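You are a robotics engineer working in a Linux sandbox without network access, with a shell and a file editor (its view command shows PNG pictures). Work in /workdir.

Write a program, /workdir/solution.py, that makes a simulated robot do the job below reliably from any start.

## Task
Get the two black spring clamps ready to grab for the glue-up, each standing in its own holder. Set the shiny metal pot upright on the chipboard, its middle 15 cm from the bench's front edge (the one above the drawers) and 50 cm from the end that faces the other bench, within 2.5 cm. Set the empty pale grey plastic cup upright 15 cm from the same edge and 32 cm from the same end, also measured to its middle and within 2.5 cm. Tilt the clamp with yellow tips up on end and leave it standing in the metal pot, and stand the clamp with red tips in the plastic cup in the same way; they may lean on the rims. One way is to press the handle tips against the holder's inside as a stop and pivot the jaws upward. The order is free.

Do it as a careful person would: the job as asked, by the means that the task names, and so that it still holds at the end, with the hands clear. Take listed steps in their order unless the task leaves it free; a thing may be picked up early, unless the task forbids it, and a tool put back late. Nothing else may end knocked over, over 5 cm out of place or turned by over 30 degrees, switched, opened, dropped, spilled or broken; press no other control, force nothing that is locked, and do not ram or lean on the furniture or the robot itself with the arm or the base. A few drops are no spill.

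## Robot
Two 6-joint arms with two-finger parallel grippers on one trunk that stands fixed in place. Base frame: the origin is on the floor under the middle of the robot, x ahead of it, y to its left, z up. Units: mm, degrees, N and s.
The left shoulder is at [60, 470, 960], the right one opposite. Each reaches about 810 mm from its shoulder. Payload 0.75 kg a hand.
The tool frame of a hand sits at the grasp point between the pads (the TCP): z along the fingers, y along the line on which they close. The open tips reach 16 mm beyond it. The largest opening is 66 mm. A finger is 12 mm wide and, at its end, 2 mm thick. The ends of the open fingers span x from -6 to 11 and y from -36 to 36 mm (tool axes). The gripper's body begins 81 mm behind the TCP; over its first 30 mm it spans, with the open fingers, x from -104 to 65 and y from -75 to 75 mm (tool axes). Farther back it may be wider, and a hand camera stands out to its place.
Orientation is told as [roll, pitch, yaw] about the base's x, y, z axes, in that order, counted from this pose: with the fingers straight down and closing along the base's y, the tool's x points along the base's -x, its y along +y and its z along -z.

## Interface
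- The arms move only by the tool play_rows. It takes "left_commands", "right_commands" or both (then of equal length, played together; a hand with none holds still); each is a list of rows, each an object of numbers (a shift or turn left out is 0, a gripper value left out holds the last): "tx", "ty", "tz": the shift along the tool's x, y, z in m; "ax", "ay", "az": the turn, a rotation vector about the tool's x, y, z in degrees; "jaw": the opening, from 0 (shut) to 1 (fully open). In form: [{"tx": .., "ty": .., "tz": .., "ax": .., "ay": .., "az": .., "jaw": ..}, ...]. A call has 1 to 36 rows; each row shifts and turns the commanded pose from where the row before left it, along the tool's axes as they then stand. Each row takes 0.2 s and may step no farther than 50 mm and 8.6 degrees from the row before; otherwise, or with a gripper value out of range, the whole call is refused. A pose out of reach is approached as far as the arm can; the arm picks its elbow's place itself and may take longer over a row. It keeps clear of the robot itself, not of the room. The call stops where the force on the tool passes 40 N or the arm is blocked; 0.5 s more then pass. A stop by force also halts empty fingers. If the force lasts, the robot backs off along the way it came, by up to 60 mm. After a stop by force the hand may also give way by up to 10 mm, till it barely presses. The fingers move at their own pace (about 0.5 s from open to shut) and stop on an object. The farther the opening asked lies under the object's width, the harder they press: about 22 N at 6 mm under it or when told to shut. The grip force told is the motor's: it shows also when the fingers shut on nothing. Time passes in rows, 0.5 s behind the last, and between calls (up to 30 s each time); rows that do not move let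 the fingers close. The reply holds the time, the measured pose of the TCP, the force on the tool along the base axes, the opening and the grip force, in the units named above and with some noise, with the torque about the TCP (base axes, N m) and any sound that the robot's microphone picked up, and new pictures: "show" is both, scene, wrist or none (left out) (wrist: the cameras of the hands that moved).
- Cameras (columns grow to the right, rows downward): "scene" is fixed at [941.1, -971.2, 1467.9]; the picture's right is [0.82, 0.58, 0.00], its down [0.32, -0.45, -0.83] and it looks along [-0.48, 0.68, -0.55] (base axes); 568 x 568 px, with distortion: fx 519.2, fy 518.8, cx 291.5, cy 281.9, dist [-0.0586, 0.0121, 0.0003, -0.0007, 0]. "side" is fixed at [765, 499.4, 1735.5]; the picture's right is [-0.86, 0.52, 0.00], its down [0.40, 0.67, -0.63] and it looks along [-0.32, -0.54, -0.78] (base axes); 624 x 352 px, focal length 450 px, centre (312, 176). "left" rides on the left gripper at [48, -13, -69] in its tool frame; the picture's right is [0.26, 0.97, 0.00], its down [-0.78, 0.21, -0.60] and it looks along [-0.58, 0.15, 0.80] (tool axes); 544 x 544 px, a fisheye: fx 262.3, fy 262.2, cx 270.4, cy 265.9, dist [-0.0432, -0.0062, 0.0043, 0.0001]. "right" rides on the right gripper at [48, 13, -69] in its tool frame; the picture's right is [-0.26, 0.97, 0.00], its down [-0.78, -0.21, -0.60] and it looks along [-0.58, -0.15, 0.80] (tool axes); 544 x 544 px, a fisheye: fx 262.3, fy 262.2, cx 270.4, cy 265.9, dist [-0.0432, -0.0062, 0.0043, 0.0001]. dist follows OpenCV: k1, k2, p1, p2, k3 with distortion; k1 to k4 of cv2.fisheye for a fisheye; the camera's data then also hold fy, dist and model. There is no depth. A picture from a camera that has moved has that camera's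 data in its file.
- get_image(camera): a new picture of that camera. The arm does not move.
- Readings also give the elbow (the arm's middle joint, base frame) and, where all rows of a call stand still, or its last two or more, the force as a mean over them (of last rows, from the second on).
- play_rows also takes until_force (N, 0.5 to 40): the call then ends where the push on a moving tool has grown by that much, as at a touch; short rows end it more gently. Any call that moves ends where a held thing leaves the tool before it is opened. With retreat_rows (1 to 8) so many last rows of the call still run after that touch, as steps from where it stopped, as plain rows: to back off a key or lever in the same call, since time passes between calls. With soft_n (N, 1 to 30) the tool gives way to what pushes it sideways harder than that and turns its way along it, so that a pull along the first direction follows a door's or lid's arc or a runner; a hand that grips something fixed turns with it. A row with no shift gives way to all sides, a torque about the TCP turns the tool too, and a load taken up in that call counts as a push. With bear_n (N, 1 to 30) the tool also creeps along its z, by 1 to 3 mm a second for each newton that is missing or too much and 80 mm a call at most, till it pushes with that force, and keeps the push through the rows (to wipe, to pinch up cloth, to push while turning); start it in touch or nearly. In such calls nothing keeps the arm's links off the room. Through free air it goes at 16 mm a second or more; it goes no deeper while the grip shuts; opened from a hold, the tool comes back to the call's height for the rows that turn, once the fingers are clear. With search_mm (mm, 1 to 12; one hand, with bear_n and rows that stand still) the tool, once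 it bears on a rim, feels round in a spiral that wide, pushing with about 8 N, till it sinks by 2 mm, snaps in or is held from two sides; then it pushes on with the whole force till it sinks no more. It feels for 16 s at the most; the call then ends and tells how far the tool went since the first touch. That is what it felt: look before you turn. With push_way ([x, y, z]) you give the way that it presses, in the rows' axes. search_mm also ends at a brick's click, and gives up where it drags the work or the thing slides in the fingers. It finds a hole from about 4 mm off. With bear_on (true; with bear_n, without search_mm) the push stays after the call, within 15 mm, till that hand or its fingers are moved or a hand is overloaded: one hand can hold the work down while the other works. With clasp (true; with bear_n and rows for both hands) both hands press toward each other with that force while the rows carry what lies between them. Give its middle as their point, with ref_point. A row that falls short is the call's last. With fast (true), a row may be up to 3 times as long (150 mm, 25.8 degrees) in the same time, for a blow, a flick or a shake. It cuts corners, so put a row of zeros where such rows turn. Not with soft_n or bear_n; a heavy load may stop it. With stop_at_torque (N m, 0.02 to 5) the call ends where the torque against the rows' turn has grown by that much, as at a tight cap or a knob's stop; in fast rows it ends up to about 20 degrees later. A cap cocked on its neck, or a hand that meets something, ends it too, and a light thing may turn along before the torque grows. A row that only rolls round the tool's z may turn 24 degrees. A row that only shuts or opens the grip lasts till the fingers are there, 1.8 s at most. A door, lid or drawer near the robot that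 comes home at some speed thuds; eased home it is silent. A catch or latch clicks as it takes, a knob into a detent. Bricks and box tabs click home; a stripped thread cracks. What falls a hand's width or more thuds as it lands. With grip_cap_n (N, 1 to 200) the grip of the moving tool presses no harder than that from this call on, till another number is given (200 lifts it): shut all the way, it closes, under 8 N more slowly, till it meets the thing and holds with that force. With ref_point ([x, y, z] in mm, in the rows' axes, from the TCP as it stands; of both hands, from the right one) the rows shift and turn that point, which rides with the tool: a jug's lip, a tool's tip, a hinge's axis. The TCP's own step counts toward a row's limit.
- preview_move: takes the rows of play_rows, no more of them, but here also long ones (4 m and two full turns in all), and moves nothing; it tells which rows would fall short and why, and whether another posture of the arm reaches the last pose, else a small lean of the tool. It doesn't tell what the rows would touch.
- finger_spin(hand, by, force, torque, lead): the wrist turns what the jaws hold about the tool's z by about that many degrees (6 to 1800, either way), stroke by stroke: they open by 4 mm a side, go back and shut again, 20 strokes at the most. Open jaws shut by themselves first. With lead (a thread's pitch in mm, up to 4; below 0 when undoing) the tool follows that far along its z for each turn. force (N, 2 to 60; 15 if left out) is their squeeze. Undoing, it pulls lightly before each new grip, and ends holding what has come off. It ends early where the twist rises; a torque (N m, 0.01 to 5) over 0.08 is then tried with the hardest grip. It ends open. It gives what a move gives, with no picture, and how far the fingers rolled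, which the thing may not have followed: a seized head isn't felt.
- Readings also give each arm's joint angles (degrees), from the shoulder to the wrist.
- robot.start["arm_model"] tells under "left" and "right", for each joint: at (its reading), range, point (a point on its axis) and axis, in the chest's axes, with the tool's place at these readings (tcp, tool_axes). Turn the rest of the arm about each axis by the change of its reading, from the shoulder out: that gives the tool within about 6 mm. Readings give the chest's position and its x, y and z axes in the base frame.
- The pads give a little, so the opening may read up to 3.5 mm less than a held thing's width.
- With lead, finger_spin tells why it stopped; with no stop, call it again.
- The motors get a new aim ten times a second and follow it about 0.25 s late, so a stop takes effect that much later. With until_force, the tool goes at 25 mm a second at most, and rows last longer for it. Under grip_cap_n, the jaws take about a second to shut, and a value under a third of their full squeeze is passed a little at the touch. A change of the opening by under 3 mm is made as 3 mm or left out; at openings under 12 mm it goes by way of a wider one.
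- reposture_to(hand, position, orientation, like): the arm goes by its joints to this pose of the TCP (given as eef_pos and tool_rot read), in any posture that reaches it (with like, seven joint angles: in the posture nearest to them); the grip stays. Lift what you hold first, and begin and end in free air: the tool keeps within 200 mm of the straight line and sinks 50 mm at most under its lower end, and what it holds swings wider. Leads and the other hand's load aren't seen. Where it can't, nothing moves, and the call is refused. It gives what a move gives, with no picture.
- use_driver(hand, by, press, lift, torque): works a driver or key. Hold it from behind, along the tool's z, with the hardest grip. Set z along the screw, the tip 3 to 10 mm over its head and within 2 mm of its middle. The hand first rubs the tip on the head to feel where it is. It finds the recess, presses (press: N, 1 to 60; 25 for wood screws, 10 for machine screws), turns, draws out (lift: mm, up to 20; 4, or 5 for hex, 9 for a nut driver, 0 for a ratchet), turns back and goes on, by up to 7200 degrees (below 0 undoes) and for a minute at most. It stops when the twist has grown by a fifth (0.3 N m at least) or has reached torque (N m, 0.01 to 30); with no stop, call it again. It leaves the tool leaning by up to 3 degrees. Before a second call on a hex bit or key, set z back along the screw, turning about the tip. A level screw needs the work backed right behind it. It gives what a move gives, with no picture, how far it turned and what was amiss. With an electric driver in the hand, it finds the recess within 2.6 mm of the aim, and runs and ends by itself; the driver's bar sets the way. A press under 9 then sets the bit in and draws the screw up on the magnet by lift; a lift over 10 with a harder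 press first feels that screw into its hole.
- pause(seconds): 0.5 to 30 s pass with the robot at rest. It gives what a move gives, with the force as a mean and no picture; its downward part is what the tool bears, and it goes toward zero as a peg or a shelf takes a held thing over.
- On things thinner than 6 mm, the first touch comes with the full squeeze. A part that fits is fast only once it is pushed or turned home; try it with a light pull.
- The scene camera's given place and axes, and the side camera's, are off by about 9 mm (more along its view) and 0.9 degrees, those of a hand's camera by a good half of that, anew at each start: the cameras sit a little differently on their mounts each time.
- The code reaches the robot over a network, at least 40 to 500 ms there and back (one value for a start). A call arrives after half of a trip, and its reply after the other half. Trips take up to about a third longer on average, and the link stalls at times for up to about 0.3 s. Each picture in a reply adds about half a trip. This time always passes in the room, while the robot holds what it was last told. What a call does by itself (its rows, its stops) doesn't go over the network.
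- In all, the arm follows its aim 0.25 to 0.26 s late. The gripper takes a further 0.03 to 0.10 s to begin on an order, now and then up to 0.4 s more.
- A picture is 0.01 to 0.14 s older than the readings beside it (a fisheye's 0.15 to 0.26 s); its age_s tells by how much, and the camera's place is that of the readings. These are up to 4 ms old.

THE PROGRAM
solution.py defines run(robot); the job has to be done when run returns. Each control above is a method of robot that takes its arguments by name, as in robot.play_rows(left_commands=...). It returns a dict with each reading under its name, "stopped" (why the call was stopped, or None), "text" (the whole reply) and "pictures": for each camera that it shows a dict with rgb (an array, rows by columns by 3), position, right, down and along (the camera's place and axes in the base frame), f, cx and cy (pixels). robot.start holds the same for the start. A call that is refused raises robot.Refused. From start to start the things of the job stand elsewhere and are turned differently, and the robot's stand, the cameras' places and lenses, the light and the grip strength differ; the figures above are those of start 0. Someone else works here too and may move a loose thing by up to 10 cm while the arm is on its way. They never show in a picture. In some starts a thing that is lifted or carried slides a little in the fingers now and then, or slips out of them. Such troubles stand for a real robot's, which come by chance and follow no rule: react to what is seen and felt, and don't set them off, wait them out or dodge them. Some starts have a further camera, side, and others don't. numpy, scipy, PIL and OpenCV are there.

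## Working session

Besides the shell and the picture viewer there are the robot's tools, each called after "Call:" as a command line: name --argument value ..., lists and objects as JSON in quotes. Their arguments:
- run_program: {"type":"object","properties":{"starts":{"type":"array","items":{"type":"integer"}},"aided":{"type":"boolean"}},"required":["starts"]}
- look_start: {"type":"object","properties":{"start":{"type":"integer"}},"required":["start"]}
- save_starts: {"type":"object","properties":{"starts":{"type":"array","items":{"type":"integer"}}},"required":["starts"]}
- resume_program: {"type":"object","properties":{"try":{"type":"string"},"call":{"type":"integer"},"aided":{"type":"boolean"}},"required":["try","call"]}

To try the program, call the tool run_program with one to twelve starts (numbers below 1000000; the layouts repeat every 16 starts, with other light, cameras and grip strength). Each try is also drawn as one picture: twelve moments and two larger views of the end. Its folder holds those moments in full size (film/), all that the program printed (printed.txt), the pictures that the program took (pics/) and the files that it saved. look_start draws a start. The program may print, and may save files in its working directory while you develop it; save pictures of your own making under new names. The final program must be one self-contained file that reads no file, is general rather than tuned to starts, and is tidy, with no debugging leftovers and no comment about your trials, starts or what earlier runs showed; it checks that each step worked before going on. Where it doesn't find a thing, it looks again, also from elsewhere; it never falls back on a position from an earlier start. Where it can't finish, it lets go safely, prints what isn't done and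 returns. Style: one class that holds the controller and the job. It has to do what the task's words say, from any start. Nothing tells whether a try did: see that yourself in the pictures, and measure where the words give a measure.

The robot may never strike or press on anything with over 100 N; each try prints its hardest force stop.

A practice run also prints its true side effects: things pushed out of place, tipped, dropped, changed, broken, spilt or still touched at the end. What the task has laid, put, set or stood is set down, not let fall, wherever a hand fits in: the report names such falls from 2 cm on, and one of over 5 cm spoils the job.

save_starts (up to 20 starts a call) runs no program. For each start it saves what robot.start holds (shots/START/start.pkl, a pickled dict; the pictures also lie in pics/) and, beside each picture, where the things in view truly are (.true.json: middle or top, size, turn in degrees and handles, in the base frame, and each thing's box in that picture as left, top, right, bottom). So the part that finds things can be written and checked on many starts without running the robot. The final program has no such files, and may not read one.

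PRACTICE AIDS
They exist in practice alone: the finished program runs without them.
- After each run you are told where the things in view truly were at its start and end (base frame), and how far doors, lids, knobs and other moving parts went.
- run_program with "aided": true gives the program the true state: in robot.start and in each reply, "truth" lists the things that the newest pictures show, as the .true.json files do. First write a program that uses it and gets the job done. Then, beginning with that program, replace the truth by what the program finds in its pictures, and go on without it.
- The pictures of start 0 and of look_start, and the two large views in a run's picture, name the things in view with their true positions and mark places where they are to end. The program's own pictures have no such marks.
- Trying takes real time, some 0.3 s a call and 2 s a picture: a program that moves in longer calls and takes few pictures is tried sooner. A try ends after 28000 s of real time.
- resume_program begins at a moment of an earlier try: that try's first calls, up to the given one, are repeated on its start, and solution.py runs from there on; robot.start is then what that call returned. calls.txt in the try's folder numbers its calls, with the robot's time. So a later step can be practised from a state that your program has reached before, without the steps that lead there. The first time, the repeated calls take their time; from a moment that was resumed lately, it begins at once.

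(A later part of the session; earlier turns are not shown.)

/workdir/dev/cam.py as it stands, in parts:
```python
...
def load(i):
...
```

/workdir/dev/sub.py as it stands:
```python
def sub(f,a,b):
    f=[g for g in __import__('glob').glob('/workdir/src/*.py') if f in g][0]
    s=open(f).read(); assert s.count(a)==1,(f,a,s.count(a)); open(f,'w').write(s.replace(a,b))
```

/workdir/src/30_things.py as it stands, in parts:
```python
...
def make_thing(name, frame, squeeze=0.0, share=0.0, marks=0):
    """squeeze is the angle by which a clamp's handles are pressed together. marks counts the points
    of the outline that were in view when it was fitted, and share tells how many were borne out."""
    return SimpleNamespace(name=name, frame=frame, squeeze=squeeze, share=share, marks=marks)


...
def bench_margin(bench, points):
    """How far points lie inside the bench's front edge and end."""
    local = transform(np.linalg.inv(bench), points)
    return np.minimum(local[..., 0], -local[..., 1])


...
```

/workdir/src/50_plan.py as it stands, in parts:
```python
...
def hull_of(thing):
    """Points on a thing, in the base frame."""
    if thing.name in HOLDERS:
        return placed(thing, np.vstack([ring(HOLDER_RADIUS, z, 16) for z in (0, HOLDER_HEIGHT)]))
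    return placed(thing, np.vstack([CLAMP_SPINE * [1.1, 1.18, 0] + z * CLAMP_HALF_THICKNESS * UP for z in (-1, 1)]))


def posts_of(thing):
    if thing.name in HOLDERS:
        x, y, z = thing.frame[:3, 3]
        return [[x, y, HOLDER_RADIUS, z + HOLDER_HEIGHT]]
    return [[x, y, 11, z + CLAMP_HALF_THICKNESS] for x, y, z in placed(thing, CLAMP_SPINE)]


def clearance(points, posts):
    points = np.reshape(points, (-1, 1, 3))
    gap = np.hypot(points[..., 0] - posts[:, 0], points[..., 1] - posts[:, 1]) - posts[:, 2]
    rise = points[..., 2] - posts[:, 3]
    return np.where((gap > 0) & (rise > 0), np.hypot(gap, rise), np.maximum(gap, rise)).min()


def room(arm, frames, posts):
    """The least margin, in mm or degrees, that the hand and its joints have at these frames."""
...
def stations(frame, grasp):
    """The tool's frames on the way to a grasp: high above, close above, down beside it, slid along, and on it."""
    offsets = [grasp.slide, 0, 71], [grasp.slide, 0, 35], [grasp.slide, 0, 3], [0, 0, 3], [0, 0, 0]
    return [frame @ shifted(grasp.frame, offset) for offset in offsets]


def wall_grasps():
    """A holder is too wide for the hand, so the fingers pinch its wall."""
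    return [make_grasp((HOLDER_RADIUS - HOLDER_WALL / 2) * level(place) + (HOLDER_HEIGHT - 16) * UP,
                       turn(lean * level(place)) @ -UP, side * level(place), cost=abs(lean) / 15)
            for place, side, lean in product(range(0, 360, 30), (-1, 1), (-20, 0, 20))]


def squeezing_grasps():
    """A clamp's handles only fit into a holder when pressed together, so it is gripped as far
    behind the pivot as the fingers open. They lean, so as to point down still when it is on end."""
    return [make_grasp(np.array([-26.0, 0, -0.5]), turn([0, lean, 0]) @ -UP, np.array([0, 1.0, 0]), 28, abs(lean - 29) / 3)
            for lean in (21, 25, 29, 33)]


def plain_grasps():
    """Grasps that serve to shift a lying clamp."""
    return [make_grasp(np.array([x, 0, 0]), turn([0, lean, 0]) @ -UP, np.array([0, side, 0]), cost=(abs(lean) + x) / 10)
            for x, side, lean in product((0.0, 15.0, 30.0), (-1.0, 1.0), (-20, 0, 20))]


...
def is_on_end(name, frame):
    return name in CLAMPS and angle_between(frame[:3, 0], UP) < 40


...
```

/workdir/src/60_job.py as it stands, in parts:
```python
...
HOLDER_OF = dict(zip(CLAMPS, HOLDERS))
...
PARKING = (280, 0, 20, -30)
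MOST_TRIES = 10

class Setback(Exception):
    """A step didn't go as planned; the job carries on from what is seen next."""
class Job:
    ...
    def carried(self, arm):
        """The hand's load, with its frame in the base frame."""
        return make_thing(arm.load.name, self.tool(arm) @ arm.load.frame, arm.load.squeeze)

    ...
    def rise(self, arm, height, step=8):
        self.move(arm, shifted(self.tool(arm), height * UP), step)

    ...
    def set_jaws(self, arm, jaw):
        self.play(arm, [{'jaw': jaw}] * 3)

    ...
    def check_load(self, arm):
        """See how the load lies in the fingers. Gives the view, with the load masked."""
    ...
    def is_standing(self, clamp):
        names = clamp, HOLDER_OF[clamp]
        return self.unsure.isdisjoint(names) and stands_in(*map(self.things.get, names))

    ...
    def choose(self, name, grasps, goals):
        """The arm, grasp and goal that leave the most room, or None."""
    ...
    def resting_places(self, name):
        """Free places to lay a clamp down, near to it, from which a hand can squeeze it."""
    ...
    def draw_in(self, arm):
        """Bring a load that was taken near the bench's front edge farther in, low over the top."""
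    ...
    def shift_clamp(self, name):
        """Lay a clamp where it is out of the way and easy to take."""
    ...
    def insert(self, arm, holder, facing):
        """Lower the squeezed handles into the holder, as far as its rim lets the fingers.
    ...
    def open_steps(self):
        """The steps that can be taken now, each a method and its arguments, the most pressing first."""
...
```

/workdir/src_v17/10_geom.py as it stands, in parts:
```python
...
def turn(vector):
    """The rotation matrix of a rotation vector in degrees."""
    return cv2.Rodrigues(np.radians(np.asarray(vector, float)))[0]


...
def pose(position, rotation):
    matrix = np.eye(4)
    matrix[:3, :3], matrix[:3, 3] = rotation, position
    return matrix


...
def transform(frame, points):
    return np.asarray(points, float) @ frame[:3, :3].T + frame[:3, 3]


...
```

```bash
cd /workdir && sed -n 330,610p src/60_job.py; cat solution.py; cat dev/faults.py; cat dev/faults.json; cat dev/sub.py
```

```text
    def is_placed(self, holder, tolerance):
        return holder not in self.unsure and \
            np.linalg.norm((self.things[holder].frame[:3, 3] - self.goal(holder))[:2]) < tolerance

    def is_standing(self, clamp):
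        names = clamp, HOLDER_OF[clamp]
        return self.unsure.isdisjoint(names) and stands_in(*map(self.things.get, names))

    def room_at(self, arm, name, frame, tools):
        """The room that the hand has at these frames, while it handles a thing at that frame."""
        within = [HOLDER_OF[name]] if is_on_end(name, frame) else []
        return room(arm, tools, self.posts(arm, name, *within))

    def choose(self, name, grasps, goals):
        """The arm, grasp and goal that leave the most room, or None."""
        frame, options = self.things[name].frame, []
        for arm, grasp in product(self.arms.values(), grasps):
            first = self.room_at(arm, name, frame, stations(frame, grasp))
            if first < 3:
                continue
            joints = inverse(arm, frame @ grasp.frame)
            for goal in goals:
                tool = goal @ grasp.frame
                last = self.room_at(arm, name, goal, [tool, shifted(tool, 75 * UP)])
                if last >= 3:
                    effort = np.abs(inverse(arm, tool) - joints).sum() / 60
                    options.append((first + last - grasp.cost - effort, arm, grasp, joints, goal))
        for _, arm, grasp, joints, goal in sorted(options, key=lambda option: -option[0])[:12]:
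            above = shifted(goal @ grasp.frame, (HOLDER_HEIGHT + 10) * is_on_end(name, goal) * UP)
            if self.way(arm, joints, above, make_thing(name, np.linalg.inv(grasp.frame))) is not None:
                return arm, grasp, goal
        return None

    def resting_places(self, name):
        """Free places to lay a clamp down, near to it, from which a hand can squeeze it."""
        reserved = [[*self.goal(holder)[:2], HOLDER_RADIUS, BENCH_Z + HOLDER_HEIGHT] for holder in HOLDERS]
        arm = min(self.arms.values(), key=lambda arm: np.linalg.norm(arm.shoulder - self.goal(HOLDER_OF[name])))
        posts = np.vstack([self.posts(arm, name), reserved])
        frames = [self.bench @ pose([depth, -along, CLAMP_HALF_THICKNESS], turn(yaw * UP))
                  for depth, along, yaw in product((100, 140, 180), range(90, 1000, 30), range(0, 360, 30))]
        places = []
        for frame in sorted(frames, key=lambda frame: np.linalg.norm((frame - self.things[name].frame)[:3, 3])):
            hull = hull_of(make_thing(name, frame))
            if bench_margin(self.bench, hull).min() > 20 and clearance(hull, posts[1:]) > 20 and \
                    room(arm, stations(frame, squeezing_grasps()[2]), posts) > 10:
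                places.append(frame)
            if len(places) == 24:
                break
        return places

    # ------------------------------------------------------------------------------- handling

    def pick(self, arm, name, grasp):
        """Close in on a thing, looking again at each stage, and grip it."""
        def station(index):
            return stations(self.things[name].frame, grasp)[index]

        tolerance = 1.5 if name in CLAMPS else 3
        self.travel(arm, station(0))
        if self.locate(arm, name) > 15:
            raise Setback(f'{TITLES[name]} has moved')
        self.move(arm, station(1))
        self.locate(arm, name)
        self.settle(arm, station(1), tolerance)
        self.settle(arm, station(2), tolerance)
        self.locate(arm, name)
        if grasp.slide:
            self.move(arm, station(3))
        self.settle(arm, station(4), tolerance)
        self.set_jaws(arm, 0.0)
        arm.gripped_at = self.tool(arm)
        arm.load = make_thing(name, np.linalg.inv(arm.gripped_at) @ self.things[name].frame, 18.0 if grasp.slide else 0.0)
        if name in CLAMPS:
            self.check_load(arm)
            self.draw_in(arm)

    def draw_in(self, arm):
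        """Bring a load that was taken near the bench's front edge farther in, low over the top."""
        hull, posts = np.vstack([HAND, hull_of(arm.load)]), self.posts(arm, arm.load.name)
        frames = []
        for depth in np.arange(0, 45 - bench_margin(self.bench, hull_of(self.carried(arm))).min(), 8):
            frame = shifted(self.tool(arm), 14 * UP + depth * self.bench[:3, 0])
            if min(freedom(arm, inverse(arm, frame)), clearance(transform(frame, hull), posts[1:])) < 8:
                break
            frames.append(frame)
        if len(frames) > 1:
            self.follow(arm, [inverse(arm, frame) for frame in frames])

    def release(self, arm):
        thing, arm.load = self.carried(arm), None
        self.things[thing.name] = make_thing(thing.name, thing.frame)
        self.unsure.add(thing.name)
        self.set_jaws(arm, 1.0)
        if thing.squeeze > 4:
            # The open fingers slide on to where the clamp is slim, so as not to drag it along.
            along = UP if is_on_end(thing.name, thing.frame) else level(heading(thing.frame[:3, 0])) + 0.15 * UP
            self.move(arm, shifted(self.tool(arm), 32 * along), 4)

    def set_down(self, arm, goal):
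        """Carry the load to a frame on the bench, let go, and see where it has come to rest."""
        name = arm.load.name
        self.travel(arm, shifted(goal @ np.linalg.inv(arm.load.frame), 22 * UP))
        self.check_load(arm)
        tool = goal @ np.linalg.inv(arm.load.frame)
        self.settle(arm, shifted(tool, 10 * UP), 2.5)
        self.move(arm, shifted(tool, -3 * UP), 3)
        self.release(arm)
        self.rise(arm, 75)
        self.locate(arm, name)

    def place_holder(self, name):
        plan = self.choose(name, wall_grasps(), [pose(self.goal(name), turn(yaw * UP)) for yaw in range(0, 360, 30)])
        if plan is None:
            raise Setback(f'no way is found to carry {TITLES[name]}')
        arm, grasp, goal = plan
        self.pick(arm, name, grasp)
        self.set_down(arm, goal)

    def shift_clamp(self, name):
        """Lay a clamp where it is out of the way and easy to take."""
        grasps = squeezing_grasps() if is_on_end(name, self.things[name].frame) else plain_grasps()
        plan = self.choose(name, grasps, self.resting_places(name))
        if plan is None:
            raise Setback(f'no way is found to shift {TITLES[name]}')
        arm, grasp, goal = plan
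        self.pick(arm, name, grasp)
        self.set_down(arm, goal)

    def stand_clamp(self, name):
        holder = HOLDER_OF[name]
        goals = [standing_frame(self.things[holder], facing) for facing in range(0, 360, 15)]
        plan = self.choose(name, squeezing_grasps(), goals) if is_flat(self.things[name].frame) else None
        if plan is None:
            self.shift_clamp(name)
            return
        arm, grasp, goal = plan
        self.pick(arm, name, grasp)
        self.travel(arm, shifted(goal, (HOLDER_HEIGHT + 10) * UP) @ np.linalg.inv(arm.load.frame))
        gap = self.insert(arm, holder, heading(goal[:3, 2]))
        self.release(arm)
        if gap > 6:
            self.push_home(arm, gap)
        tool = self.tool(arm)
        self.move(arm, shifted(tool, 23 * UP - 70 * tool[:3, 2]), 6)
        self.look_for(holder)
        for clamp in CLAMPS:
            if clamp != name and self.is_standing(clamp):
                self.unsure |= {clamp, HOLDER_OF[clamp]}

    def insert(self, arm, holder, facing):
        """Lower the squeezed handles into the holder, as far as its rim lets the fingers.

        Gives the gap that is left between the handles and its floor."""
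        def tool_for(lift):
            return standing_frame(self.things[holder], facing, lift) @ np.linalg.inv(arm.load.frame)

        name = arm.load.name
        for first in (True, False):
            # A view with a load is not placed by the grain, so the holder is fitted more loosely.
            seen = best_fit([self.check_load(arm)], [self.things[holder]], np.multiply(UPRIGHT, [1, 1, 3, 2, 2, 1, 1]))
            if first or seen.marks > 40:
                self.note(seen, GLIMPSED if first else SEEN)
            if not self.is_placed(holder, FULL_TOLERANCE):
                raise Setback(f'{TITLES[holder]} is not where it was')
            lowest = max(4, BENCH_Z + HOLDER_HEIGHT + 4 - transform(tool_for(0), HEEL)[2])
            if arm.load.squeeze < LEAST_SQUEEZE or lowest > 16 or \
                    self.room_at(arm, name, tool_for(0) @ arm.load.frame, [tool_for(lowest)]) < 0:
                raise Setback(f'{TITLES[name]} has slid in the fingers')
            self.settle(arm, tool_for(HOLDER_HEIGHT + 3))
        self.unsure.add(holder)
        for lift in (HOLDER_HEIGHT - 16, 27, lowest):
            self.settle(arm, tool_for(lift), 3)
            self.robot.note('   lower', lift, difference(self.tool(arm), tool_for(lift)).round(1))  # DEV
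            if self.tool(arm)[2, 3] > tool_for(lift)[2, 3] + 8:
                raise Setback('the handles have caught on the rim')
        return lowest

    def push_home(self, arm, gap):
        """With the open fingers round a clamp that is wedged above its holder's floor, push it down."""
        self.rise(arm, gap - 22)
        self.set_jaws(arm, 0.0)
        self.rise(arm, -gap - 3, 3)
        self.set_jaws(arm, 1.0)
        self.rise(arm, 25, 4)

    def put_back(self, arm):
        """Lower the load onto the bench: as it was found, if the hand can, or else where it is."""
        def grounded(tool):
            lowest = hull_of(make_thing(name, tool @ arm.load.frame, arm.load.squeeze))[:, 2].min()
            return shifted(tool, (BENCH_Z - 2 - lowest) * UP)

        name = arm.load.name
        found = self.things[name].frame
        tool = found @ np.linalg.inv(arm.load.frame)
        try:
            self.travel(arm, shifted(grounded(tool if self.room_at(arm, name, found, [tool]) > 0 else arm.gripped_at), 17 * UP))
        finally:
            self.move(arm, grounded(self.tool(arm)), 3)

    def recover(self, arm):
        """After a setback: put back what the hand holds, open it and draw it clear."""
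        if arm.load is not None:
            try:
                self.attempt(self.check_load, arm)
                if self.holds(arm):
                    self.put_back(arm)
            finally:
                self.release(arm)
        elif self.opening(arm) < OPENING - 5:
            self.set_jaws(arm, 1.0)
        height = BENCH_Z + 125 - self.tool(arm)[2, 3]
        if height > 10:
            self.rise(arm, height)

    # --------------------------------------------------------------------------- the whole job

    def in_the_way(self, holder):
        """The things that keep a holder from its place."""
        hull = hull_of(make_thing(holder, pose(self.goal(holder), np.eye(3))))
        return [name for name, thing in self.things.items()
                if name != holder and name not in self.unsure and clearance(hull, np.array(posts_of(thing))) < 8]

    def open_steps(self):
        """The steps that can be taken now, each a method and its arguments, the most pressing first."""
        if self.bench is None:
            yield self.survey,
            return
        yield from ((self.look_for, name) for name in TITLES if name in self.unsure)
        blockers, ready = [], []
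        for clamp, holder in HOLDER_OF.items():
            if holder in self.unsure:
                continue
            if self.is_standing(clamp):
                blockers += [] if self.is_placed(holder, FULL_TOLERANCE) else [clamp]
            elif self.is_placed(holder, EMPTY_TOLERANCE) or \
                    (self.tries[self.place_holder, holder] > 2 and self.is_placed(holder, FULL_TOLERANCE)):
                ready += [] if clamp in self.unsure else [clamp]
            elif self.in_the_way(holder):
                blockers += [name for name in self.in_the_way(holder) if name in CLAMPS]
            elif clamp not in self.unsure:
                yield self.place_holder, holder
        yield from ((self.shift_clamp, clamp) for clamp in blockers)
        yield from ((self.stand_clamp, clamp) for clamp in ready)

    def attempt(self, method, *arguments):
        """Take a step. Tells whether it went through."""
        try:
            method(*arguments)
            return True
        except Setback as setback:
            print(f'Setback: {setback}.')
            return False

    def report(self):
        undone = [f'{TITLES[holder]} is not seen at its place' for holder in HOLDERS
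                  if not self.is_placed(holder, FULL_TOLERANCE)]
        undone += [f'{TITLES[clamp]} is not seen standing in {TITLES[holder]}' for clamp, holder in HOLDER_OF.items()
                   if not self.is_standing(clamp)]
        print(f"Not done: {'; '.join(undone)}." if undone else 'Both clamps stand in their holders.')

    def run(self):
        while True:
            step = next((step for step in self.open_steps() if self.tries[step] < MOST_TRIES), None)
            if step is None:
                break
            self.tries[step] += 1
            print(step[0].__name__, *step[1:])  # DEV
            if not self.attempt(*step):
                for arm in self.arms.values():
                    for _ in range(2):
                        if self.attempt(self.recover, arm):
                            break
        for arm in self.arms.values():
            self.attempt(self.park, arm)
        self.report()
import sys,os,json; sys.path.insert(0,'/workdir/dev')
from lib import *
from harness import Rec
from faults import inject
def run(robot):
    r=Rec(robot); j=Job(r); r.job=j
    key=f"{robot.start['left_eef_pos']}"; print(os.getcwd())
    spec=json.load(open('/workdir/dev/faults.json')).get(os.getcwd().split('start')[-1],{}); print(spec); inject(r,j,spec)
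    try: j.run()
    finally:
        r.save(); pickle.dump(dict(arms=j.arms,things=j.things,bench=j.bench),open('job.pkl','wb'))
"""Practice only: injects troubles to exercise the recovery paths."""
import lib
from lib import *
def inject(r,j,spec):
    play=j.play; st=dict(n=0,done=set())
    if 'cap' in spec:
        for a in j.arms.values(): j.state=r.play_rows(**{a.name+'_commands':[{'jaw':1.0}]},grip_cap_n=spec['cap'])
    if 'drop' in spec:
        def p(arm,rows,**o):
            name=arm.load.name if arm.load is not None else None
            if name in spec['drop'] and name not in st['done'] and len(rows)>spec.get('rows',20 if name in CLAMPS else 9):
                st['done'].add(name); k=max(1,int(spec['drop'][name]*len(rows)))
                play(arm,rows[:k]); play(arm,[{'jaw':1.0 if name in CLAMPS else .4}]*3+[{'jaw':0.}]*4 if name in CLAMPS or True else [])
                arm.command,arm.aim=j.reading(arm),j.joints(arm); raise Setback('injected drop')
            play(arm,rows,**o)
        j.play=p
    if 'lean' in spec:
        lib.squeezing_grasps=lambda:[make_grasp(np.array([-26.0,0,-0.5]),turn([0,l,0])@-UP,np.array([0,1.0,0]),28) for l in spec['lean']]
    if 'offgoal' in spec:
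        goal=j.goal; h,off=spec['offgoal']; c=[c for c in CLAMPS if HOLDER_OF[c]==h][0]
        def g(holder):
            if j.is_standing(c): st['done'].add('goal')
            return goal(holder)+(np.array([*off,0]) if holder==h and 'goal' not in st['done'] else 0)
        j.goal=g
    if 'movedholder' in spec:
        goal=j.goal; h,off=spec['movedholder']; c=[c for c in CLAMPS if HOLDER_OF[c]==h][0]; ins=j.insert
        j.goal=lambda holder: goal(holder)+(np.array([*off,0]) if holder==h and 'goal' not in st['done'] else 0)
        def i(arm,holder,facing):
            if holder==h: st['done'].add('goal')
            return ins(arm,holder,facing)
        j.insert=i
    if spec.get('survey'):
        fb=lib.find_bench
        def f(v):
            st['n']+=1; return None if st['n']==1 else fb(v)
        lib.find_bench=f
{"54":{"cap":15},"55":{"lean":[8],"survey":1},"56":{"offgoal":["pot",[-40,-40]]},"57":{"drop":{"yellow":0.5,"red":0.8}}}
def sub(f,a,b):
    f=[g for g in __import__('glob').glob('/workdir/src/*.py') if f in g][0]
    s=open(f).read(); assert s.count(a)==1,(f,a,s.count(a)); open(f,'w').write(s.replace(a,b))
```

```bash
cd /workdir && cp -r src src_v20 && cat > /tmp/e1.py <<'EOF'
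import sys; sys.path.insert(0,'/workdir/dev')
from sub import sub
# 1. release
sub('60_', '''        thing, arm.load = self.carried(arm), None
        self.things[thing.name] = make_thing(thing.name, thing.frame)
        self.unsure.add(thing.name)
        self.set_jaws(arm, 1.0)
        if thing.squeeze > 4:
''', '''        thing, held_at = self.carried(arm), transform(np.linalg.inv(arm.load.frame), PAD)
        arm.load, self.things[thing.name] = None, make_thing(thing.name, thing.frame)
        self.unsure.add(thing.name)
        self.set_jaws(arm, 1.0)
        if thing.name in CLAMPS and held_at[0] < -12:
''')
# 3. take out
sub('60_', '''        if name in CLAMPS:
            self.check_load(arm)
            self.draw_in(arm)
''', '''        if is_on_end(name, self.things[name].frame):
            self.rise(arm, HOLDER_HEIGHT + 10)
            self.unsure.add(HOLDER_OF[name])
        if name in CLAMPS:
            self.check_load(arm)
            self.draw_in(arm)
''')
# 2. shift any thing
sub('60_', '''    def resting_places(self, name):
        """Free places to lay a clamp down, near to it, from which a hand can squeeze it."""
        reserved = [[*self.goal(holder)[:2], HOLDER_RADIUS, BENCH_Z + HOLDER_HEIGHT] for holder in HOLDERS]
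        arm = min(self.arms.values(), key=lambda arm: np.linalg.norm(arm.shoulder - self.goal(HOLDER_OF[name])))
        posts = np.vstack([self.posts(arm, name), reserved])
        frames = [self.bench @ pose([depth, -along, CLAMP_HALF_THICKNESS], turn(yaw * UP))
                  for depth, along, yaw in product((100, 140, 180), range(90, 1000, 30), range(0, 360, 30))]
        places = []
        for frame in sorted(frames, key=lambda frame: np.linalg.norm((frame - self.things[name].frame)[:3, 3])):
            hull = hull_of(make_thing(name, frame))
            if bench_margin(self.bench, hull).min() > 20 and clearance(hull, posts[1:]) > 20 and \\
                    room(arm, stations(frame, squeezing_grasps()[2]), posts) > 10:
                places.append(frame)
            if len(places) == 24:
                break
        return places
''', '''    def resting_places(self, name):
        """Free places to put a thing down, the nearest first; for a clamp, such that a hand can squeeze it."""
        reserved = [[*self.goal(holder)[:2], HOLDER_RADIUS, BENCH_Z + HOLDER_HEIGHT] for holder in HOLDERS]
        goal = self.goal(HOLDER_OF.get(name, name))
        arm = min(self.arms.values(), key=lambda arm: np.linalg.norm(arm.shoulder - goal))
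        posts = np.vstack([self.posts(arm, name), reserved])
        height, space = (CLAMP_HALF_THICKNESS, 20) if name in CLAMPS else (0, 55)
        grasp = min(squeezing_grasps(), key=lambda grasp: grasp.cost)
        frames = [self.bench @ pose([depth, -along, height], turn(yaw * UP))
                  for depth, along, yaw in product((100, 140, 180, 220), range(90, 1000, 30), range(0, 360, 30))]
        places = []
        for frame in sorted(frames, key=lambda frame: np.linalg.norm((frame - self.things[name].frame)[:3, 3])):
            hull = hull_of(make_thing(name, frame))
            if bench_margin(self.bench, hull).min() > 20 and clearance(hull, posts[1:]) > space and \\
                    (name in HOLDERS or room(arm, stations(frame, grasp), posts) > 10):
                places.append(frame)
            if len(places) == 24:
                break
        return places
''')
sub('60_', '''    def shift_clamp(self, name):
        """Lay a clamp where it is out of the way and easy to take."""
        grasps = squeezing_grasps() if is_on_end(name, self.things[name].frame) else plain_grasps()
        plan = self.choose(name, grasps, self.resting_places(name))
        if plan is None:
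            raise Setback(f'no way is found to shift {TITLES[name]}')
''', '''    def shift(self, name):
        """Put a thing where it is out of the way and easy to take."""
        frame = self.things[name].frame
        lying = name in CLAMPS and not is_on_end(name, frame)
        grasps = wall_grasps() if name in HOLDERS else plain_grasps() if lying else squeezing_grasps()
        plan = self.choose(name, grasps, self.resting_places(name))
        if plan is None and lying:
            self.make_room(name)
            plan = self.choose(name, grasps, self.resting_places(name))
        if plan is None:
            raise Setback(f'no way is found to shift {TITLES[name]}')
''')
sub('60_', '''    def stand_clamp(self, name):
''', '''    def make_room(self, name):
        """Take away the holder that is nearest to a lying clamp, or the clamp that stands in it."""
        hull = hull_of(self.things[name])
        gap, clamp = min((clearance(hull, np.array(posts_of(self.things[holder]))), clamp)
                         for clamp, holder in HOLDER_OF.items() if holder in self.things)
        if gap < 120:
            self.shift(clamp if self.is_standing(clamp) else HOLDER_OF[clamp])

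    def stand_clamp(self, name):
''')
sub('60_', 'self.shift_clamp(name)', 'self.shift(name)')
sub('60_', '(self.shift_clamp, clamp)', '(self.shift, clamp)')
EOF
python3 /tmp/e1.py && grep -n "shift_clamp" -r src dev | head; cat dev/lib.py; cat dev/harness.py; cat runs/020_start57/printed.txt | cut -c1-160 | tail -60
```

```text
dev/lean.py:6:        if 'release' in e.get('stack',[]) and 'stand_clamp' in e['stack'] and 'set_down' not in e['stack'] and 'shift_clamp' not in e['stack']:
import glob,pickle,sys,time
exec(''.join(open(f).read() for f in sorted(glob.glob('/workdir/src/[1-8]*.py'))))
from PIL import Image
def show(ims,cols=3,path='/tmp/a.png',size=None):
    ims=[np.clip(i,0,255).astype(np.uint8) for i in ims]; ims=[np.dstack([i]*3) if i.ndim==2 else i for i in ims]
    if size: ims=[cv2.resize(i,(size,int(size*i.shape[0]/i.shape[1])),interpolation=cv2.INTER_AREA if i.shape[1]>size else cv2.INTER_CUBIC) for i in ims]
    H=max(i.shape[0] for i in ims); W=max(i.shape[1] for i in ims); out=np.zeros((H*((len(ims)-1)//cols+1),W*min(cols,len(ims)),3),np.uint8)
    for k,i in enumerate(ims): out[k//cols*H:k//cols*H+i.shape[0],k%cols*W:k%cols*W+i.shape[1]]=i
    Image.fromarray(out).save(path)
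def read_pose(L,h): return pose(L[h+'_eef_pos'],tool_axes(L[h+'_tool_rot']))
np.set_printoptions(suppress=True,linewidth=200)
class Replay:
    """Gives back the replies of a logged run."""
    class Refused(Exception): pass
    class End(BaseException): pass
        s.L=pickle.load(open(path if path.endswith('pkl') else f'/workdir/runs/{path}/log.pkl','rb')); s.start=s.L[0]; s.i=0
    def __getattr__(s,n):
        def g(**kw):
            s.i+=1
            if s.i>=len(s.L) or s.L[s.i]['call']!=n: raise Replay.End(f'{s.i} {n}')
            return s.L[s.i]
        return g
def over_rgb(v,z=BENCH_Z):
    o=overhead(v,[v.rgb[...,k] for k in range(3)],z); return (np.dstack(o[:3])*(o[3]>0)[...,None])[::-1,::-1]
def revive(v):
    rgb=v.rgb.astype(np.float32); n=make_view(v.name,dict(rgb=rgb,right=v.frame[:3,0],down=v.frame[:3,1],along=v.frame[:3,2],position=v.frame[:3,3],model='fisheye' if v.fisheye else '',f=v.focal[0],fy=v.focal[1],cx=v.centre[0],cy=v.centre[1],dist=v.dist)); n.clear=v.clear.copy(); return n
def drawn(v,things,holder=None,txt=''):
    im=v.rgb.copy(); im[v.clear==0]*=.75
    for t in things:
        p,n,l=outline(v,t,holder if t.name in CLAMPS else None)
        for q in project(v,placed(t,p)): cv2.circle(im,(int(round(q[0])),int(round(q[1]))),1,(0,255,0) if t.name in HOLDERS else (0,255,255),-1)
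    cv2.putText(im,txt,(4,22),0,.7,(255,255,255),2); return im
def logged(run,call):
    """The view of a logged look, the things as known then, and the truth."""
    if logged.run!=run: logged.run=run; logged.L=pickle.load(open(f'/workdir/runs/{run}/log.pkl','rb'))
    e=logged.L[call]; (n,p),=e['pictures'].items(); v=make_view(n,p); v.frame=e['frame']; v.clear=np.unpackbits(e['clear']).reshape(v.clear.shape).copy()
    return v,e['things'],e.get('truth')
logged.run=None
"""Development wrapper: logs every call."""
import pickle, numpy as np, inspect, copy
class Rec:
    def __init__(s,robot):
        s._r=robot; s.start=robot.start; s.Refused=robot.Refused; s.log=[dict(robot.start,call='start')]; s.job=None; s.f=open('trace.txt','w')
    def note(s,*a): print(*a,file=s.f,flush=True)
    def keep(s,view,things):
        s.log[-1].update(frame=view.frame.copy(),clear=np.packbits(view.clear),things=copy.deepcopy(things)); s.note('   reg',getattr(view,'stat','-'))
    def __getattr__(s,n):
        f=getattr(s._r,n)
        def g(**kw):
            r=f(**kw); e=dict(r,call=n,kw=kw,stack=[x.function for x in inspect.stack(0)[1:8] if x.function not in('run','<module>','attempt')][::-1])
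            if s.job is not None: e['cmd']={h:a.command.copy() for h,a in s.job.arms.items()}
            s.log.append(e)
            h='left' if 'left_commands' in kw else 'right' if 'right_commands' in kw else None
            extra=[l[:150] for l in r['text'].split('\n') if not l.startswith(('left_','right_','chest','time','left joints','right joints','stops so'))]
            s.note(len(s.log)-1,r.get('time'),'/'.join(e['stack'][-5:]),n if h is None else f"{h[0]} n={len(kw[h+'_commands'])} {r[h+'_eef_pos']} F={r[h+'_wrist_force']} w={r[h+'_grip_width']}",kw.get('camera',''),extra or '')
            return r
        return g
    def save(s):
        for e in s.log:
            for p in e.get('pictures',{}).values(): p['rgb']=np.asarray(p['rgb'],np.uint8)
        pickle.dump(s.log,open('log.pkl','wb'))
/workdir/runs/020_start57
{'drop': {'yellow': 0.5, 'red': 0.8}}
survey
place_holder pot
place_holder cup
stand_clamp yellow
Setback: injected drop.
Setback: the clamp with yellow tips is not in the hand.
look_for yellow
stand_clamp yellow
Setback: no way is found to shift the clamp with yellow tips.
stand_clamp yellow
Setback: no way is found to shift the clamp with yellow tips.
stand_clamp yellow
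Setback: no way is found to shift the clamp with yellow tips.
stand_clamp yellow
Setback: no way is found to shift the clamp with yellow tips.
stand_clamp yellow
Setback: no way is found to shift the clamp with yellow tips.
stand_clamp yellow
Setback: no way is found to shift the clamp with yellow tips.
stand_clamp yellow
Setback: no way is found to shift the clamp with yellow tips.
stand_clamp yellow
Setback: no way is found to shift the clamp with yellow tips.
stand_clamp yellow
Setback: no way is found to shift the clamp with yellow tips.
stand_clamp red
Setback: injected drop.
Setback: the clamp with red tips is not in the hand.
look_for red
stand_clamp red
stand_clamp red
Setback: the plastic cup is not where it was.
look_for cup
place_holder cup
stand_clamp red
Setback: the clamp with red tips has moved.
stand_clamp red
Not done: the clamp with yellow tips is not seen standing in the metal pot.
```

```bash
cd /workdir && cat > /tmp/e2.py <<'EOF'
import sys; sys.path.insert(0,'/workdir/dev')
from sub import sub
sub('60_', '''        if plan is None and lying:
            self.make_room(name)
            plan = self.choose(name, grasps, self.resting_places(name))
        if plan is None:
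''', '''        for other in self.crowding(name) if lying else []:
            if plan is None:
                self.shift(other)
                plan = self.choose(name, grasps, self.resting_places(name))
        if plan is None:
''')
sub('60_', '''    def make_room(self, name):
        """Take away the holder that is nearest to a lying clamp, or the clamp that stands in it."""
        hull = hull_of(self.things[name])
        gap, clamp = min((clearance(hull, np.array(posts_of(self.things[holder]))), clamp)
                         for clamp, holder in HOLDER_OF.items() if holder in self.things)
        if gap < 120:
            self.shift(clamp if self.is_standing(clamp) else HOLDER_OF[clamp])

''', '')
sub('60_', '''    # ------------------------------------------------------------------------------- handling
''', '''    def crowding(self, name):
        """The things that may keep a hand from a lying clamp, in the order in which to take them away."""
        gaps = {clamp: clearance(hull_of(self.things[name]), np.array(posts_of(self.things[holder])))
                for clamp, holder in HOLDER_OF.items() if holder not in self.unsure}
        for clamp in sorted(gaps, key=gaps.get):
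            if gaps[clamp] < 90:
                if self.is_standing(clamp):
                    yield clamp
                yield HOLDER_OF[clamp]

    # ------------------------------------------------------------------------------- handling
''')
sub('60_', '''            step = next((step for step in self.open_steps() if self.tries[step] < MOST_TRIES), None)
            if step is None:
                break
''', '''            # A step that keeps failing makes way for the others, which may clear its path.
            step = min(self.open_steps(), key=lambda step: self.tries[step] // TRIES_IN_A_ROW, default=None)
            if step is None or self.tries[step] >= MOST_TRIES:
                break
''')
sub('60_', 'MOST_TRIES = 10', 'TRIES_IN_A_ROW, MOST_TRIES = 4, 12')
EOF
python3 /tmp/e2.py && cat > dev/faults.json <<'EOF'
{"54":{"cap":15},"55":{"lean":[8]},"56":{"offgoal":["pot",[-40,-40]]},"57":{"drop":{"yellow":0.5,"red":0.8}},"58":{"movedholder":["cup",[30,40]]},"59":{"drop":{"pot":0.5,"cup":0.6}}}
EOF
sed -n '/def shift/,/def stand_clamp/p' src/60_job.py
```

```text
    def shift(self, name):
        """Put a thing where it is out of the way and easy to take."""
        frame = self.things[name].frame
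        lying = name in CLAMPS and not is_on_end(name, frame)
        grasps = wall_grasps() if name in HOLDERS else plain_grasps() if lying else squeezing_grasps()
        plan = self.choose(name, grasps, self.resting_places(name))
        for other in self.crowding(name) if lying else []:
            if plan is None:
                self.shift(other)
                plan = self.choose(name, grasps, self.resting_places(name))
        if plan is None:
            raise Setback(f'no way is found to shift {TITLES[name]}')
        arm, grasp, goal = plan
        self.pick(arm, name, grasp)
        self.set_down(arm, goal)

    def stand_clamp(self, name):
```

Call:
run_program --starts '[54,55,56,57,58,59]' --aided true

```text
start 54: the program ran to its end; ended at 1570 s after 745 calls; force stops 0; side effects: none; picture: runs/021_start54/film.png
truly, at the start (base frame, mm): oil pot middle [505.0, -87.0, 890.0], turned -7.0 degrees; chipboard outfeed top [435.0, -155.0, 860.0], turned 90.0 degrees; mixing cup middle [458.0, 322.0, 890.0], turned 8.0 degrees; spring clamp middle [504.0, -223.0, 873.0], turned 4.0 degrees; spring clamp middle [356.0, 197.0, 872.0], turned -165.0 degrees; short lattice strip middle [622.0, 63.0, 862.0], turned 89.0 degrees; short lattice strip middle [663.0, 73.0, 862.0], turned 94.0 degrees; sanding block middle [680.0, 245.0, 875.0], turned -174.0 degrees
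truly, at the end (base frame, mm): oil pot middle [437.0, -98.0, 890.0], turned -8.0 degrees; chipboard outfeed top [435.0, -155.0, 860.0], turned 90.0 degrees; mixing cup middle [443.0, 87.0, 890.0], turned -19.0 degrees; spring clamp middle [387.0, -211.0, 873.0], turned 5.0 degrees; spring clamp middle [438.0, 200.0, 872.0], turned 180.0 degrees; pencil middle [666.0, -495.0, 864.0], turned 152.0 degrees; glue dish middle [710.0, 335.0, 879.0], turned 90.0 degrees; short lattice strip middle [676.0, -260.0, 867.0], turned 90.0 degrees
/workdir/runs/021_start54
{'cap': 15}
survey
place_holder pot
place_holder cup
Setback: the left arm cannot reach that far.
look_for cup
stand_clamp yellow
stand_clamp yellow
Setback: the clamp with yellow tips has slid in the fingers.
look_for yellow
stand_clamp yellow
Setback: the clamp with yellow tips has slid in the fingers.
look_for yellow
stand_clamp yellow
Setback: the clamp with yellow tips has slid in the fingers.
look_for yellow
stand_clamp red
Setback: the clamp with red tips has slid in the fingers.
look_for red
stand_clamp red
Setback: the clamp with red tips has slid in the fingers.
look_for red
stand_clamp red
Setback: the clamp with red tips has slid in the fingers.
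look_for red
stand_clamp red
Setback: the clamp with red tips has slid in the fingers.
look_for red
stand_clamp yellow
Setback: the clamp with yellow tips has slid in the fingers.
look_for yellow
stand_clamp yellow
Setback: the clamp with yellow tips has slid in the fingers.
look_for yellow
stand_clamp yellow
Setback: the clamp with yellow tips has slid in the fingers.
look_for yellow
stand_clamp yellow
Setback: the clamp with yellow tips has slid in the fingers.
look_for yellow
stand_clamp red
Setback: the clamp with red tips has slid in the fingers.
look_for red
stand_clamp red
Setback: the left arm stopped short (stopped in row 9 (left hand): the held thing left the tool; the commanded pose is now the measured one).
Setback: the clamp with red tips is not in the hand.
look_for red
stand_clamp red
Setback: the clamp with red tips has slid in the fingers.
look_for red
stand_clamp red
Setback: the clamp with red tips has slid in the fingers.
look_for red
stand_clamp yellow
Setback: the clamp with yellow tips has slid in the fingers.
look_for yellow
stand_clamp yellow
Setback: the clamp with yellow tips has slid in the fingers.
look_for yellow
stand_clamp yellow
Setback: the clamp with yellow tips has slid in the fingers.
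look_for yellow
stand_clamp yellow
Setback: the clamp with yellow tips has slid in the fingers.
look_for yellow
stand_clamp red
Setback: the clamp with red tips has slid in the fingers.
look_for red
stand_clamp red
Setback: the clamp with red tips has slid in the fingers.
look_for red
stand_clamp red
Setback: the clamp with red tips has slid in the fingers.
look_for red
stand_clamp red
Not done: the clamp with yellow tips is not seen standing in the metal pot; the clamp with red tips is not seen standing in the plastic cup.

start 55: the program ran to its end; ended at 312 s after 143 calls; force stops 0; side effects: none; picture: runs/021_start55/film.png
truly, at the start (base frame, mm): oil pot middle [428.0, -235.0, 890.0], turned -109.0 degrees; chipboard outfeed top [385.0, -155.0, 860.0], turned 90.0 degrees; mixing cup middle [466.0, 313.0, 890.0], turned -125.0 degrees; spring clamp middle [286.0, -155.0, 873.0], turned 82.0 degrees; spring clamp middle [298.0, 295.0, 872.0], turned 123.0 degrees; short lattice strip middle [572.0, 63.0, 862.0], turned 89.0 degrees; short lattice strip middle [613.0, 73.0, 862.0], turned 94.0 degrees
truly, at the end (base frame, mm): oil pot middle [393.0, -98.0, 890.0], turned -86.0 degrees; chipboard outfeed top [385.0, -155.0, 860.0], turned 90.0 degrees; mixing cup middle [391.0, 80.0, 890.0], turned -157.0 degrees; spring clamp middle [369.0, -115.0, 939.0], turned -108.0 degrees; spring clamp middle [396.0, 102.0, 940.0], turned 86.0 degrees; pencil middle [616.0, -495.0, 864.0], turned 152.0 degrees; glue dish middle [660.0, 335.0, 879.0], turned 90.0 degrees; short lattice strip middle [626.0, -260.0, 867.0], turned 90.0 degrees; sanding block middle [630.0, 245.0, 875.0], turned -174.0 degrees; short lattice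 strip middle [661.0, -260.0, 867.0], turned 90.0 degrees
/workdir/runs/021_start55
{'lean': [8]}
survey
place_holder cup
shift yellow
place_holder pot
stand_clamp yellow
stand_clamp red
look_for pot
Both clamps stand in their holders.

start 56: the program ran to its end; ended at 534 s after 237 calls; force stops 2, the hardest at 46 N; side effects: none; picture: runs/021_start56/film.png
truly, at the start (base frame, mm): oil pot middle [510.0, -381.0, 890.0], turned 156.0 degrees; chipboard outfeed top [435.0, -205.0, 860.0], turned 90.0 degrees; mixing cup middle [484.0, 235.0, 890.0], turned -116.0 degrees; spring clamp middle [379.0, -376.0, 873.0], turned -91.0 degrees; spring clamp middle [348.0, 172.0, 872.0], turned 90.0 degrees; short lattice strip middle [622.0, 13.0, 862.0], turned 88.0 degrees
truly, at the end (base frame, mm): oil pot middle [433.0, -148.0, 890.0], turned 165.0 degrees; chipboard outfeed top [435.0, -205.0, 860.0], turned 90.0 degrees; mixing cup middle [437.0, 32.0, 890.0], turned -146.0 degrees; spring clamp middle [436.0, -117.0, 926.0], turned -62.0 degrees; spring clamp middle [437.0, 54.0, 940.0], turned 141.0 degrees; pencil middle [666.0, -546.0, 864.0], turned 152.0 degrees; short lattice strip middle [676.0, -310.0, 867.0], turned 90.0 degrees
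truly, parts that move: top bench drawer slides from 0 (shut) to 380 (open) mm: 0 at the start, 0 to 0 on the way, 0 at the end
/workdir/runs/021_start56
{'offgoal': ['pot', [-40, -40]]}
survey
place_holder pot
place_holder cup
stand_clamp yellow
shift yellow
Setback: the clamp with yellow tips is not where it was.
look_for pot
look_for yellow
shift yellow
Setback: the clamp with yellow tips is not where it was.
look_for yellow
look_for yellow
look_for yellow
look_for yellow
stand_clamp red
look_for yellow
look_for yellow
place_holder pot
Setback: the right arm stopped short (stopped in row 5 (right hand): the force on the tool passed its limit at 46 N (the readings are from after the stop); the commanded pose is now the measured one).
place_holder pot
Setback: the right arm stopped short (stopped in row 3 (right hand): the force on the tool passed its limit at 40 N (the readings are from after the stop); the commanded pose is now the measured one).
place_holder pot
stand_clamp yellow
Setback: no way is found to shift the clamp with yellow tips.
stand_clamp yellow
Setback: no way is found to shift the clamp with yellow tips.
stand_clamp yellow
Setback: no way is found to shift the clamp with yellow tips.
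stand_clamp yellow
Setback: no way is found to shift the clamp with yellow tips.
stand_clamp yellow
Setback: no way is found to shift the clamp with yellow tips.
stand_clamp yellow
Setback: no way is found to shift the clamp with yellow tips.
stand_clamp yellow
Setback: no way is found to shift the clamp with yellow tips.
stand_clamp yellow
Setback: no way is found to shift the clamp with yellow tips.
stand_clamp yellow
Setback: no way is found to shift the clamp with yellow tips.
stand_clamp yellow
Setback: no way is found to shift the clamp with yellow tips.
stand_clamp yellow
Setback: no way is found to shift the clamp with yellow tips.
Not done: the clamp with yellow tips is not seen standing in the metal pot.

start 57: the program ran to its end; ended at 629 s after 370 calls; force stops 0; side effects: none; picture: runs/021_start57/film.png
truly, at the start (base frame, mm): oil pot middle [444.0, -238.0, 890.0], turned -178.0 degrees; chipboard outfeed top [385.0, -205.0, 860.0], turned 90.0 degrees; mixing cup middle [460.0, 231.0, 890.0], turned -157.0 degrees; spring clamp middle [370.0, -356.0, 873.0], turned -35.0 degrees; spring clamp middle [324.0, 237.0, 872.0], turned -95.0 degrees; short lattice strip middle [572.0, 13.0, 862.0], turned 88.0 degrees; short lattice strip middle [613.0, 23.0, 862.0], turned 94.0 degrees; short lattice strip middle [626.0, -310.0, 867.0], turned 90.0 degrees; sanding block middle [630.0, 195.0, 875.0], turned -174.0 degrees
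truly, at the end (base frame, mm): oil pot middle [392.0, -146.0, 890.0], turned -148.0 degrees; chipboard outfeed top [385.0, -205.0, 860.0], turned 90.0 degrees; mixing cup middle [388.0, 24.0, 890.0], turned 169.0 degrees; spring clamp middle [373.0, -158.0, 941.0], turned -142.0 degrees; spring clamp middle [370.0, 37.0, 940.0], turned 115.0 degrees; pencil middle [616.0, -546.0, 864.0], turned 152.0 degrees; short lattice strip middle [626.0, -310.0, 867.0], turned 90.0 degrees; glue dish middle [660.0, 285.0, 879.0], turned 90.0 degrees; short lattice strip middle [661.0, -310.0, 867.0], turned 90.0 degrees; sanding block middle [630.0, 195.0, 875.0], turned -174.0 degrees; short lattice strip middle [695.0, -310.0, 867.0], turned 90.0 degrees
truly, parts that move: top bench drawer slides from 0 (shut) to 380 (open) mm: 0 at the start, 0 to 0 on the way, 0 at the end
/workdir/runs/021_start57
{'drop': {'yellow': 0.5, 'red': 0.8}}
survey
place_holder pot
Setback: the metal pot is not where it was.
place_holder pot
place_holder cup
stand_clamp yellow
Setback: injected drop.
Setback: the clamp with yellow tips is not in the hand.
look_for yellow
stand_clamp yellow
stand_clamp yellow
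Setback: the metal pot is not where it was.
look_for pot
place_holder pot
stand_clamp yellow
stand_clamp red
Setback: injected drop.
Setback: the clamp with red tips is not in the hand.
look_for red
stand_clamp red
stand_clamp red
Setback: the plastic cup is not where it was.
look_for red
place_holder cup
stand_clamp red
stand_clamp yellow
look_for cup
Both clamps stand in their holders.

start 58: the program ran to its end; ended at 414 s after 189 calls; force stops 0; side effects: none; picture: runs/021_start58/film.png
truly, at the start (base frame, mm): oil pot middle [401.0, -184.0, 890.0], turned -100.0 degrees; chipboard outfeed top [335.0, -155.0, 860.0], turned 90.0 degrees; mixing cup middle [388.0, 299.0, 890.0], turned 8.0 degrees; spring clamp middle [260.0, -364.0, 873.0], turned -142.0 degrees; spring clamp middle [238.0, 251.0, 872.0], turned -74.0 degrees; short lattice strip middle [522.0, 63.0, 862.0], turned 88.0 degrees; short lattice strip middle [563.0, 73.0, 862.0], turned 94.0 degrees; sanding block middle [580.0, 245.0, 875.0], turned -174.0 degrees; glue brush middle [615.0, 200.0, 865.0], turned 178.0 degrees; short lattice strip middle [576.0, -260.0, 867.0], turned 90.0 degrees; short lattice strip middle [604.0, 64.0, 862.0], turned 94.0 degrees; pencil middle [621.0, 165.0, 864.0], turned 174.0 degrees
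truly, at the end (base frame, mm): oil pot middle [342.0, -97.0, 890.0], turned -97.0 degrees; chipboard outfeed top [335.0, -155.0, 860.0], turned 90.0 degrees; mixing cup middle [344.0, 76.0, 890.0], turned -12.0 degrees; spring clamp middle [330.0, -79.0, 940.0], turned 166.0 degrees; spring clamp middle [366.0, 73.0, 941.0], turned 34.0 degrees; pencil middle [566.0, -496.0, 864.0], turned 152.0 degrees; glue dish middle [610.0, 335.0, 879.0], turned 90.0 degrees; short lattice strip middle [576.0, -260.0, 867.0], turned 90.0 degrees; sanding block middle [580.0, 245.0, 875.0], turned -174.0 degrees; short lattice strip middle [611.0, -260.0, 867.0], turned 90.0 degrees; short lattice strip middle [645.0, -260.0, 867.0], turned 90.0 degrees; glue brush middle [615.0, 200.0, 865.0], turned 178.0 degrees; scorched stile middle [705.0, -365.0, 866.0], turned 92.0 degrees; long lattice strip middle [680.0, -277.0, 867.0], turned 180.0 degrees; short lattice strip middle [680.0, -260.0, 867.0], turned 90.0 degrees
truly, parts that move: top bench drawer slides from 0 (shut) to 380 (open) mm: 0 at the start, 0 to 0 on the way, 0 at the end
/workdir/runs/021_start58
{'movedholder': ['cup', [30, 40]]}
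survey
place_holder pot
place_holder cup
stand_clamp yellow
stand_clamp yellow
stand_clamp red
stand_clamp red
Setback: the plastic cup is not where it was.
look_for red
place_holder cup
stand_clamp red
Setback: the clamp with red tips is not where it was.
stand_clamp red
look_for pot
Both clamps stand in their holders.

start 59: the program ran to its end; ended at 306 s after 162 calls; force stops 0; side effects: none; picture: runs/021_start59/film.png
truly, at the start (base frame, mm): oil pot middle [455.0, -296.0, 890.0], turned -18.0 degrees; chipboard outfeed top [385.0, -155.0, 860.0], turned 90.0 degrees; mixing cup middle [493.0, 170.0, 890.0], turned 93.0 degrees; spring clamp middle [303.0, -335.0, 873.0], turned 156.0 degrees; spring clamp middle [311.0, 261.0, 872.0], turned 11.0 degrees; short lattice strip middle [572.0, 63.0, 862.0], turned 88.0 degrees; short lattice strip middle [613.0, 73.0, 862.0], turned 94.0 degrees; short lattice strip middle [654.0, 64.0, 862.0], turned 94.0 degrees
truly, at the end (base frame, mm): oil pot middle [391.0, -100.0, 890.0], turned 32.0 degrees; chipboard outfeed top [385.0, -155.0, 860.0], turned 90.0 degrees; mixing cup middle [390.0, 82.0, 890.0], turned 89.0 degrees; spring clamp middle [369.0, -101.0, 940.0], turned -154.0 degrees; spring clamp middle [413.0, 80.0, 940.0], turned 44.0 degrees; pencil middle [616.0, -496.0, 864.0], turned 152.0 degrees; glue dish middle [660.0, 335.0, 879.0], turned 90.0 degrees; short lattice strip middle [626.0, -260.0, 867.0], turned 90.0 degrees; sanding block middle [630.0, 245.0, 875.0], turned -174.0 degrees; short lattice strip middle [661.0, -260.0, 867.0], turned 90.0 degrees
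truly, parts that move: top bench drawer slides from 0 (shut) to 380 (open) mm: 0 at the start, 0 to 0 on the way, 0 at the end
/workdir/runs/021_start59
{'drop': {'pot': 0.5, 'cup': 0.6}}
survey
place_holder pot
Setback: injected drop.
Setback: the metal pot is not in the hand.
look_for pot
place_holder pot
place_holder cup
Setback: injected drop.
Setback: the plastic cup is not in the hand.
look_for cup
place_holder cup
stand_clamp yellow
stand_clamp red
look_for pot
Both clamps stand in their holders.
```

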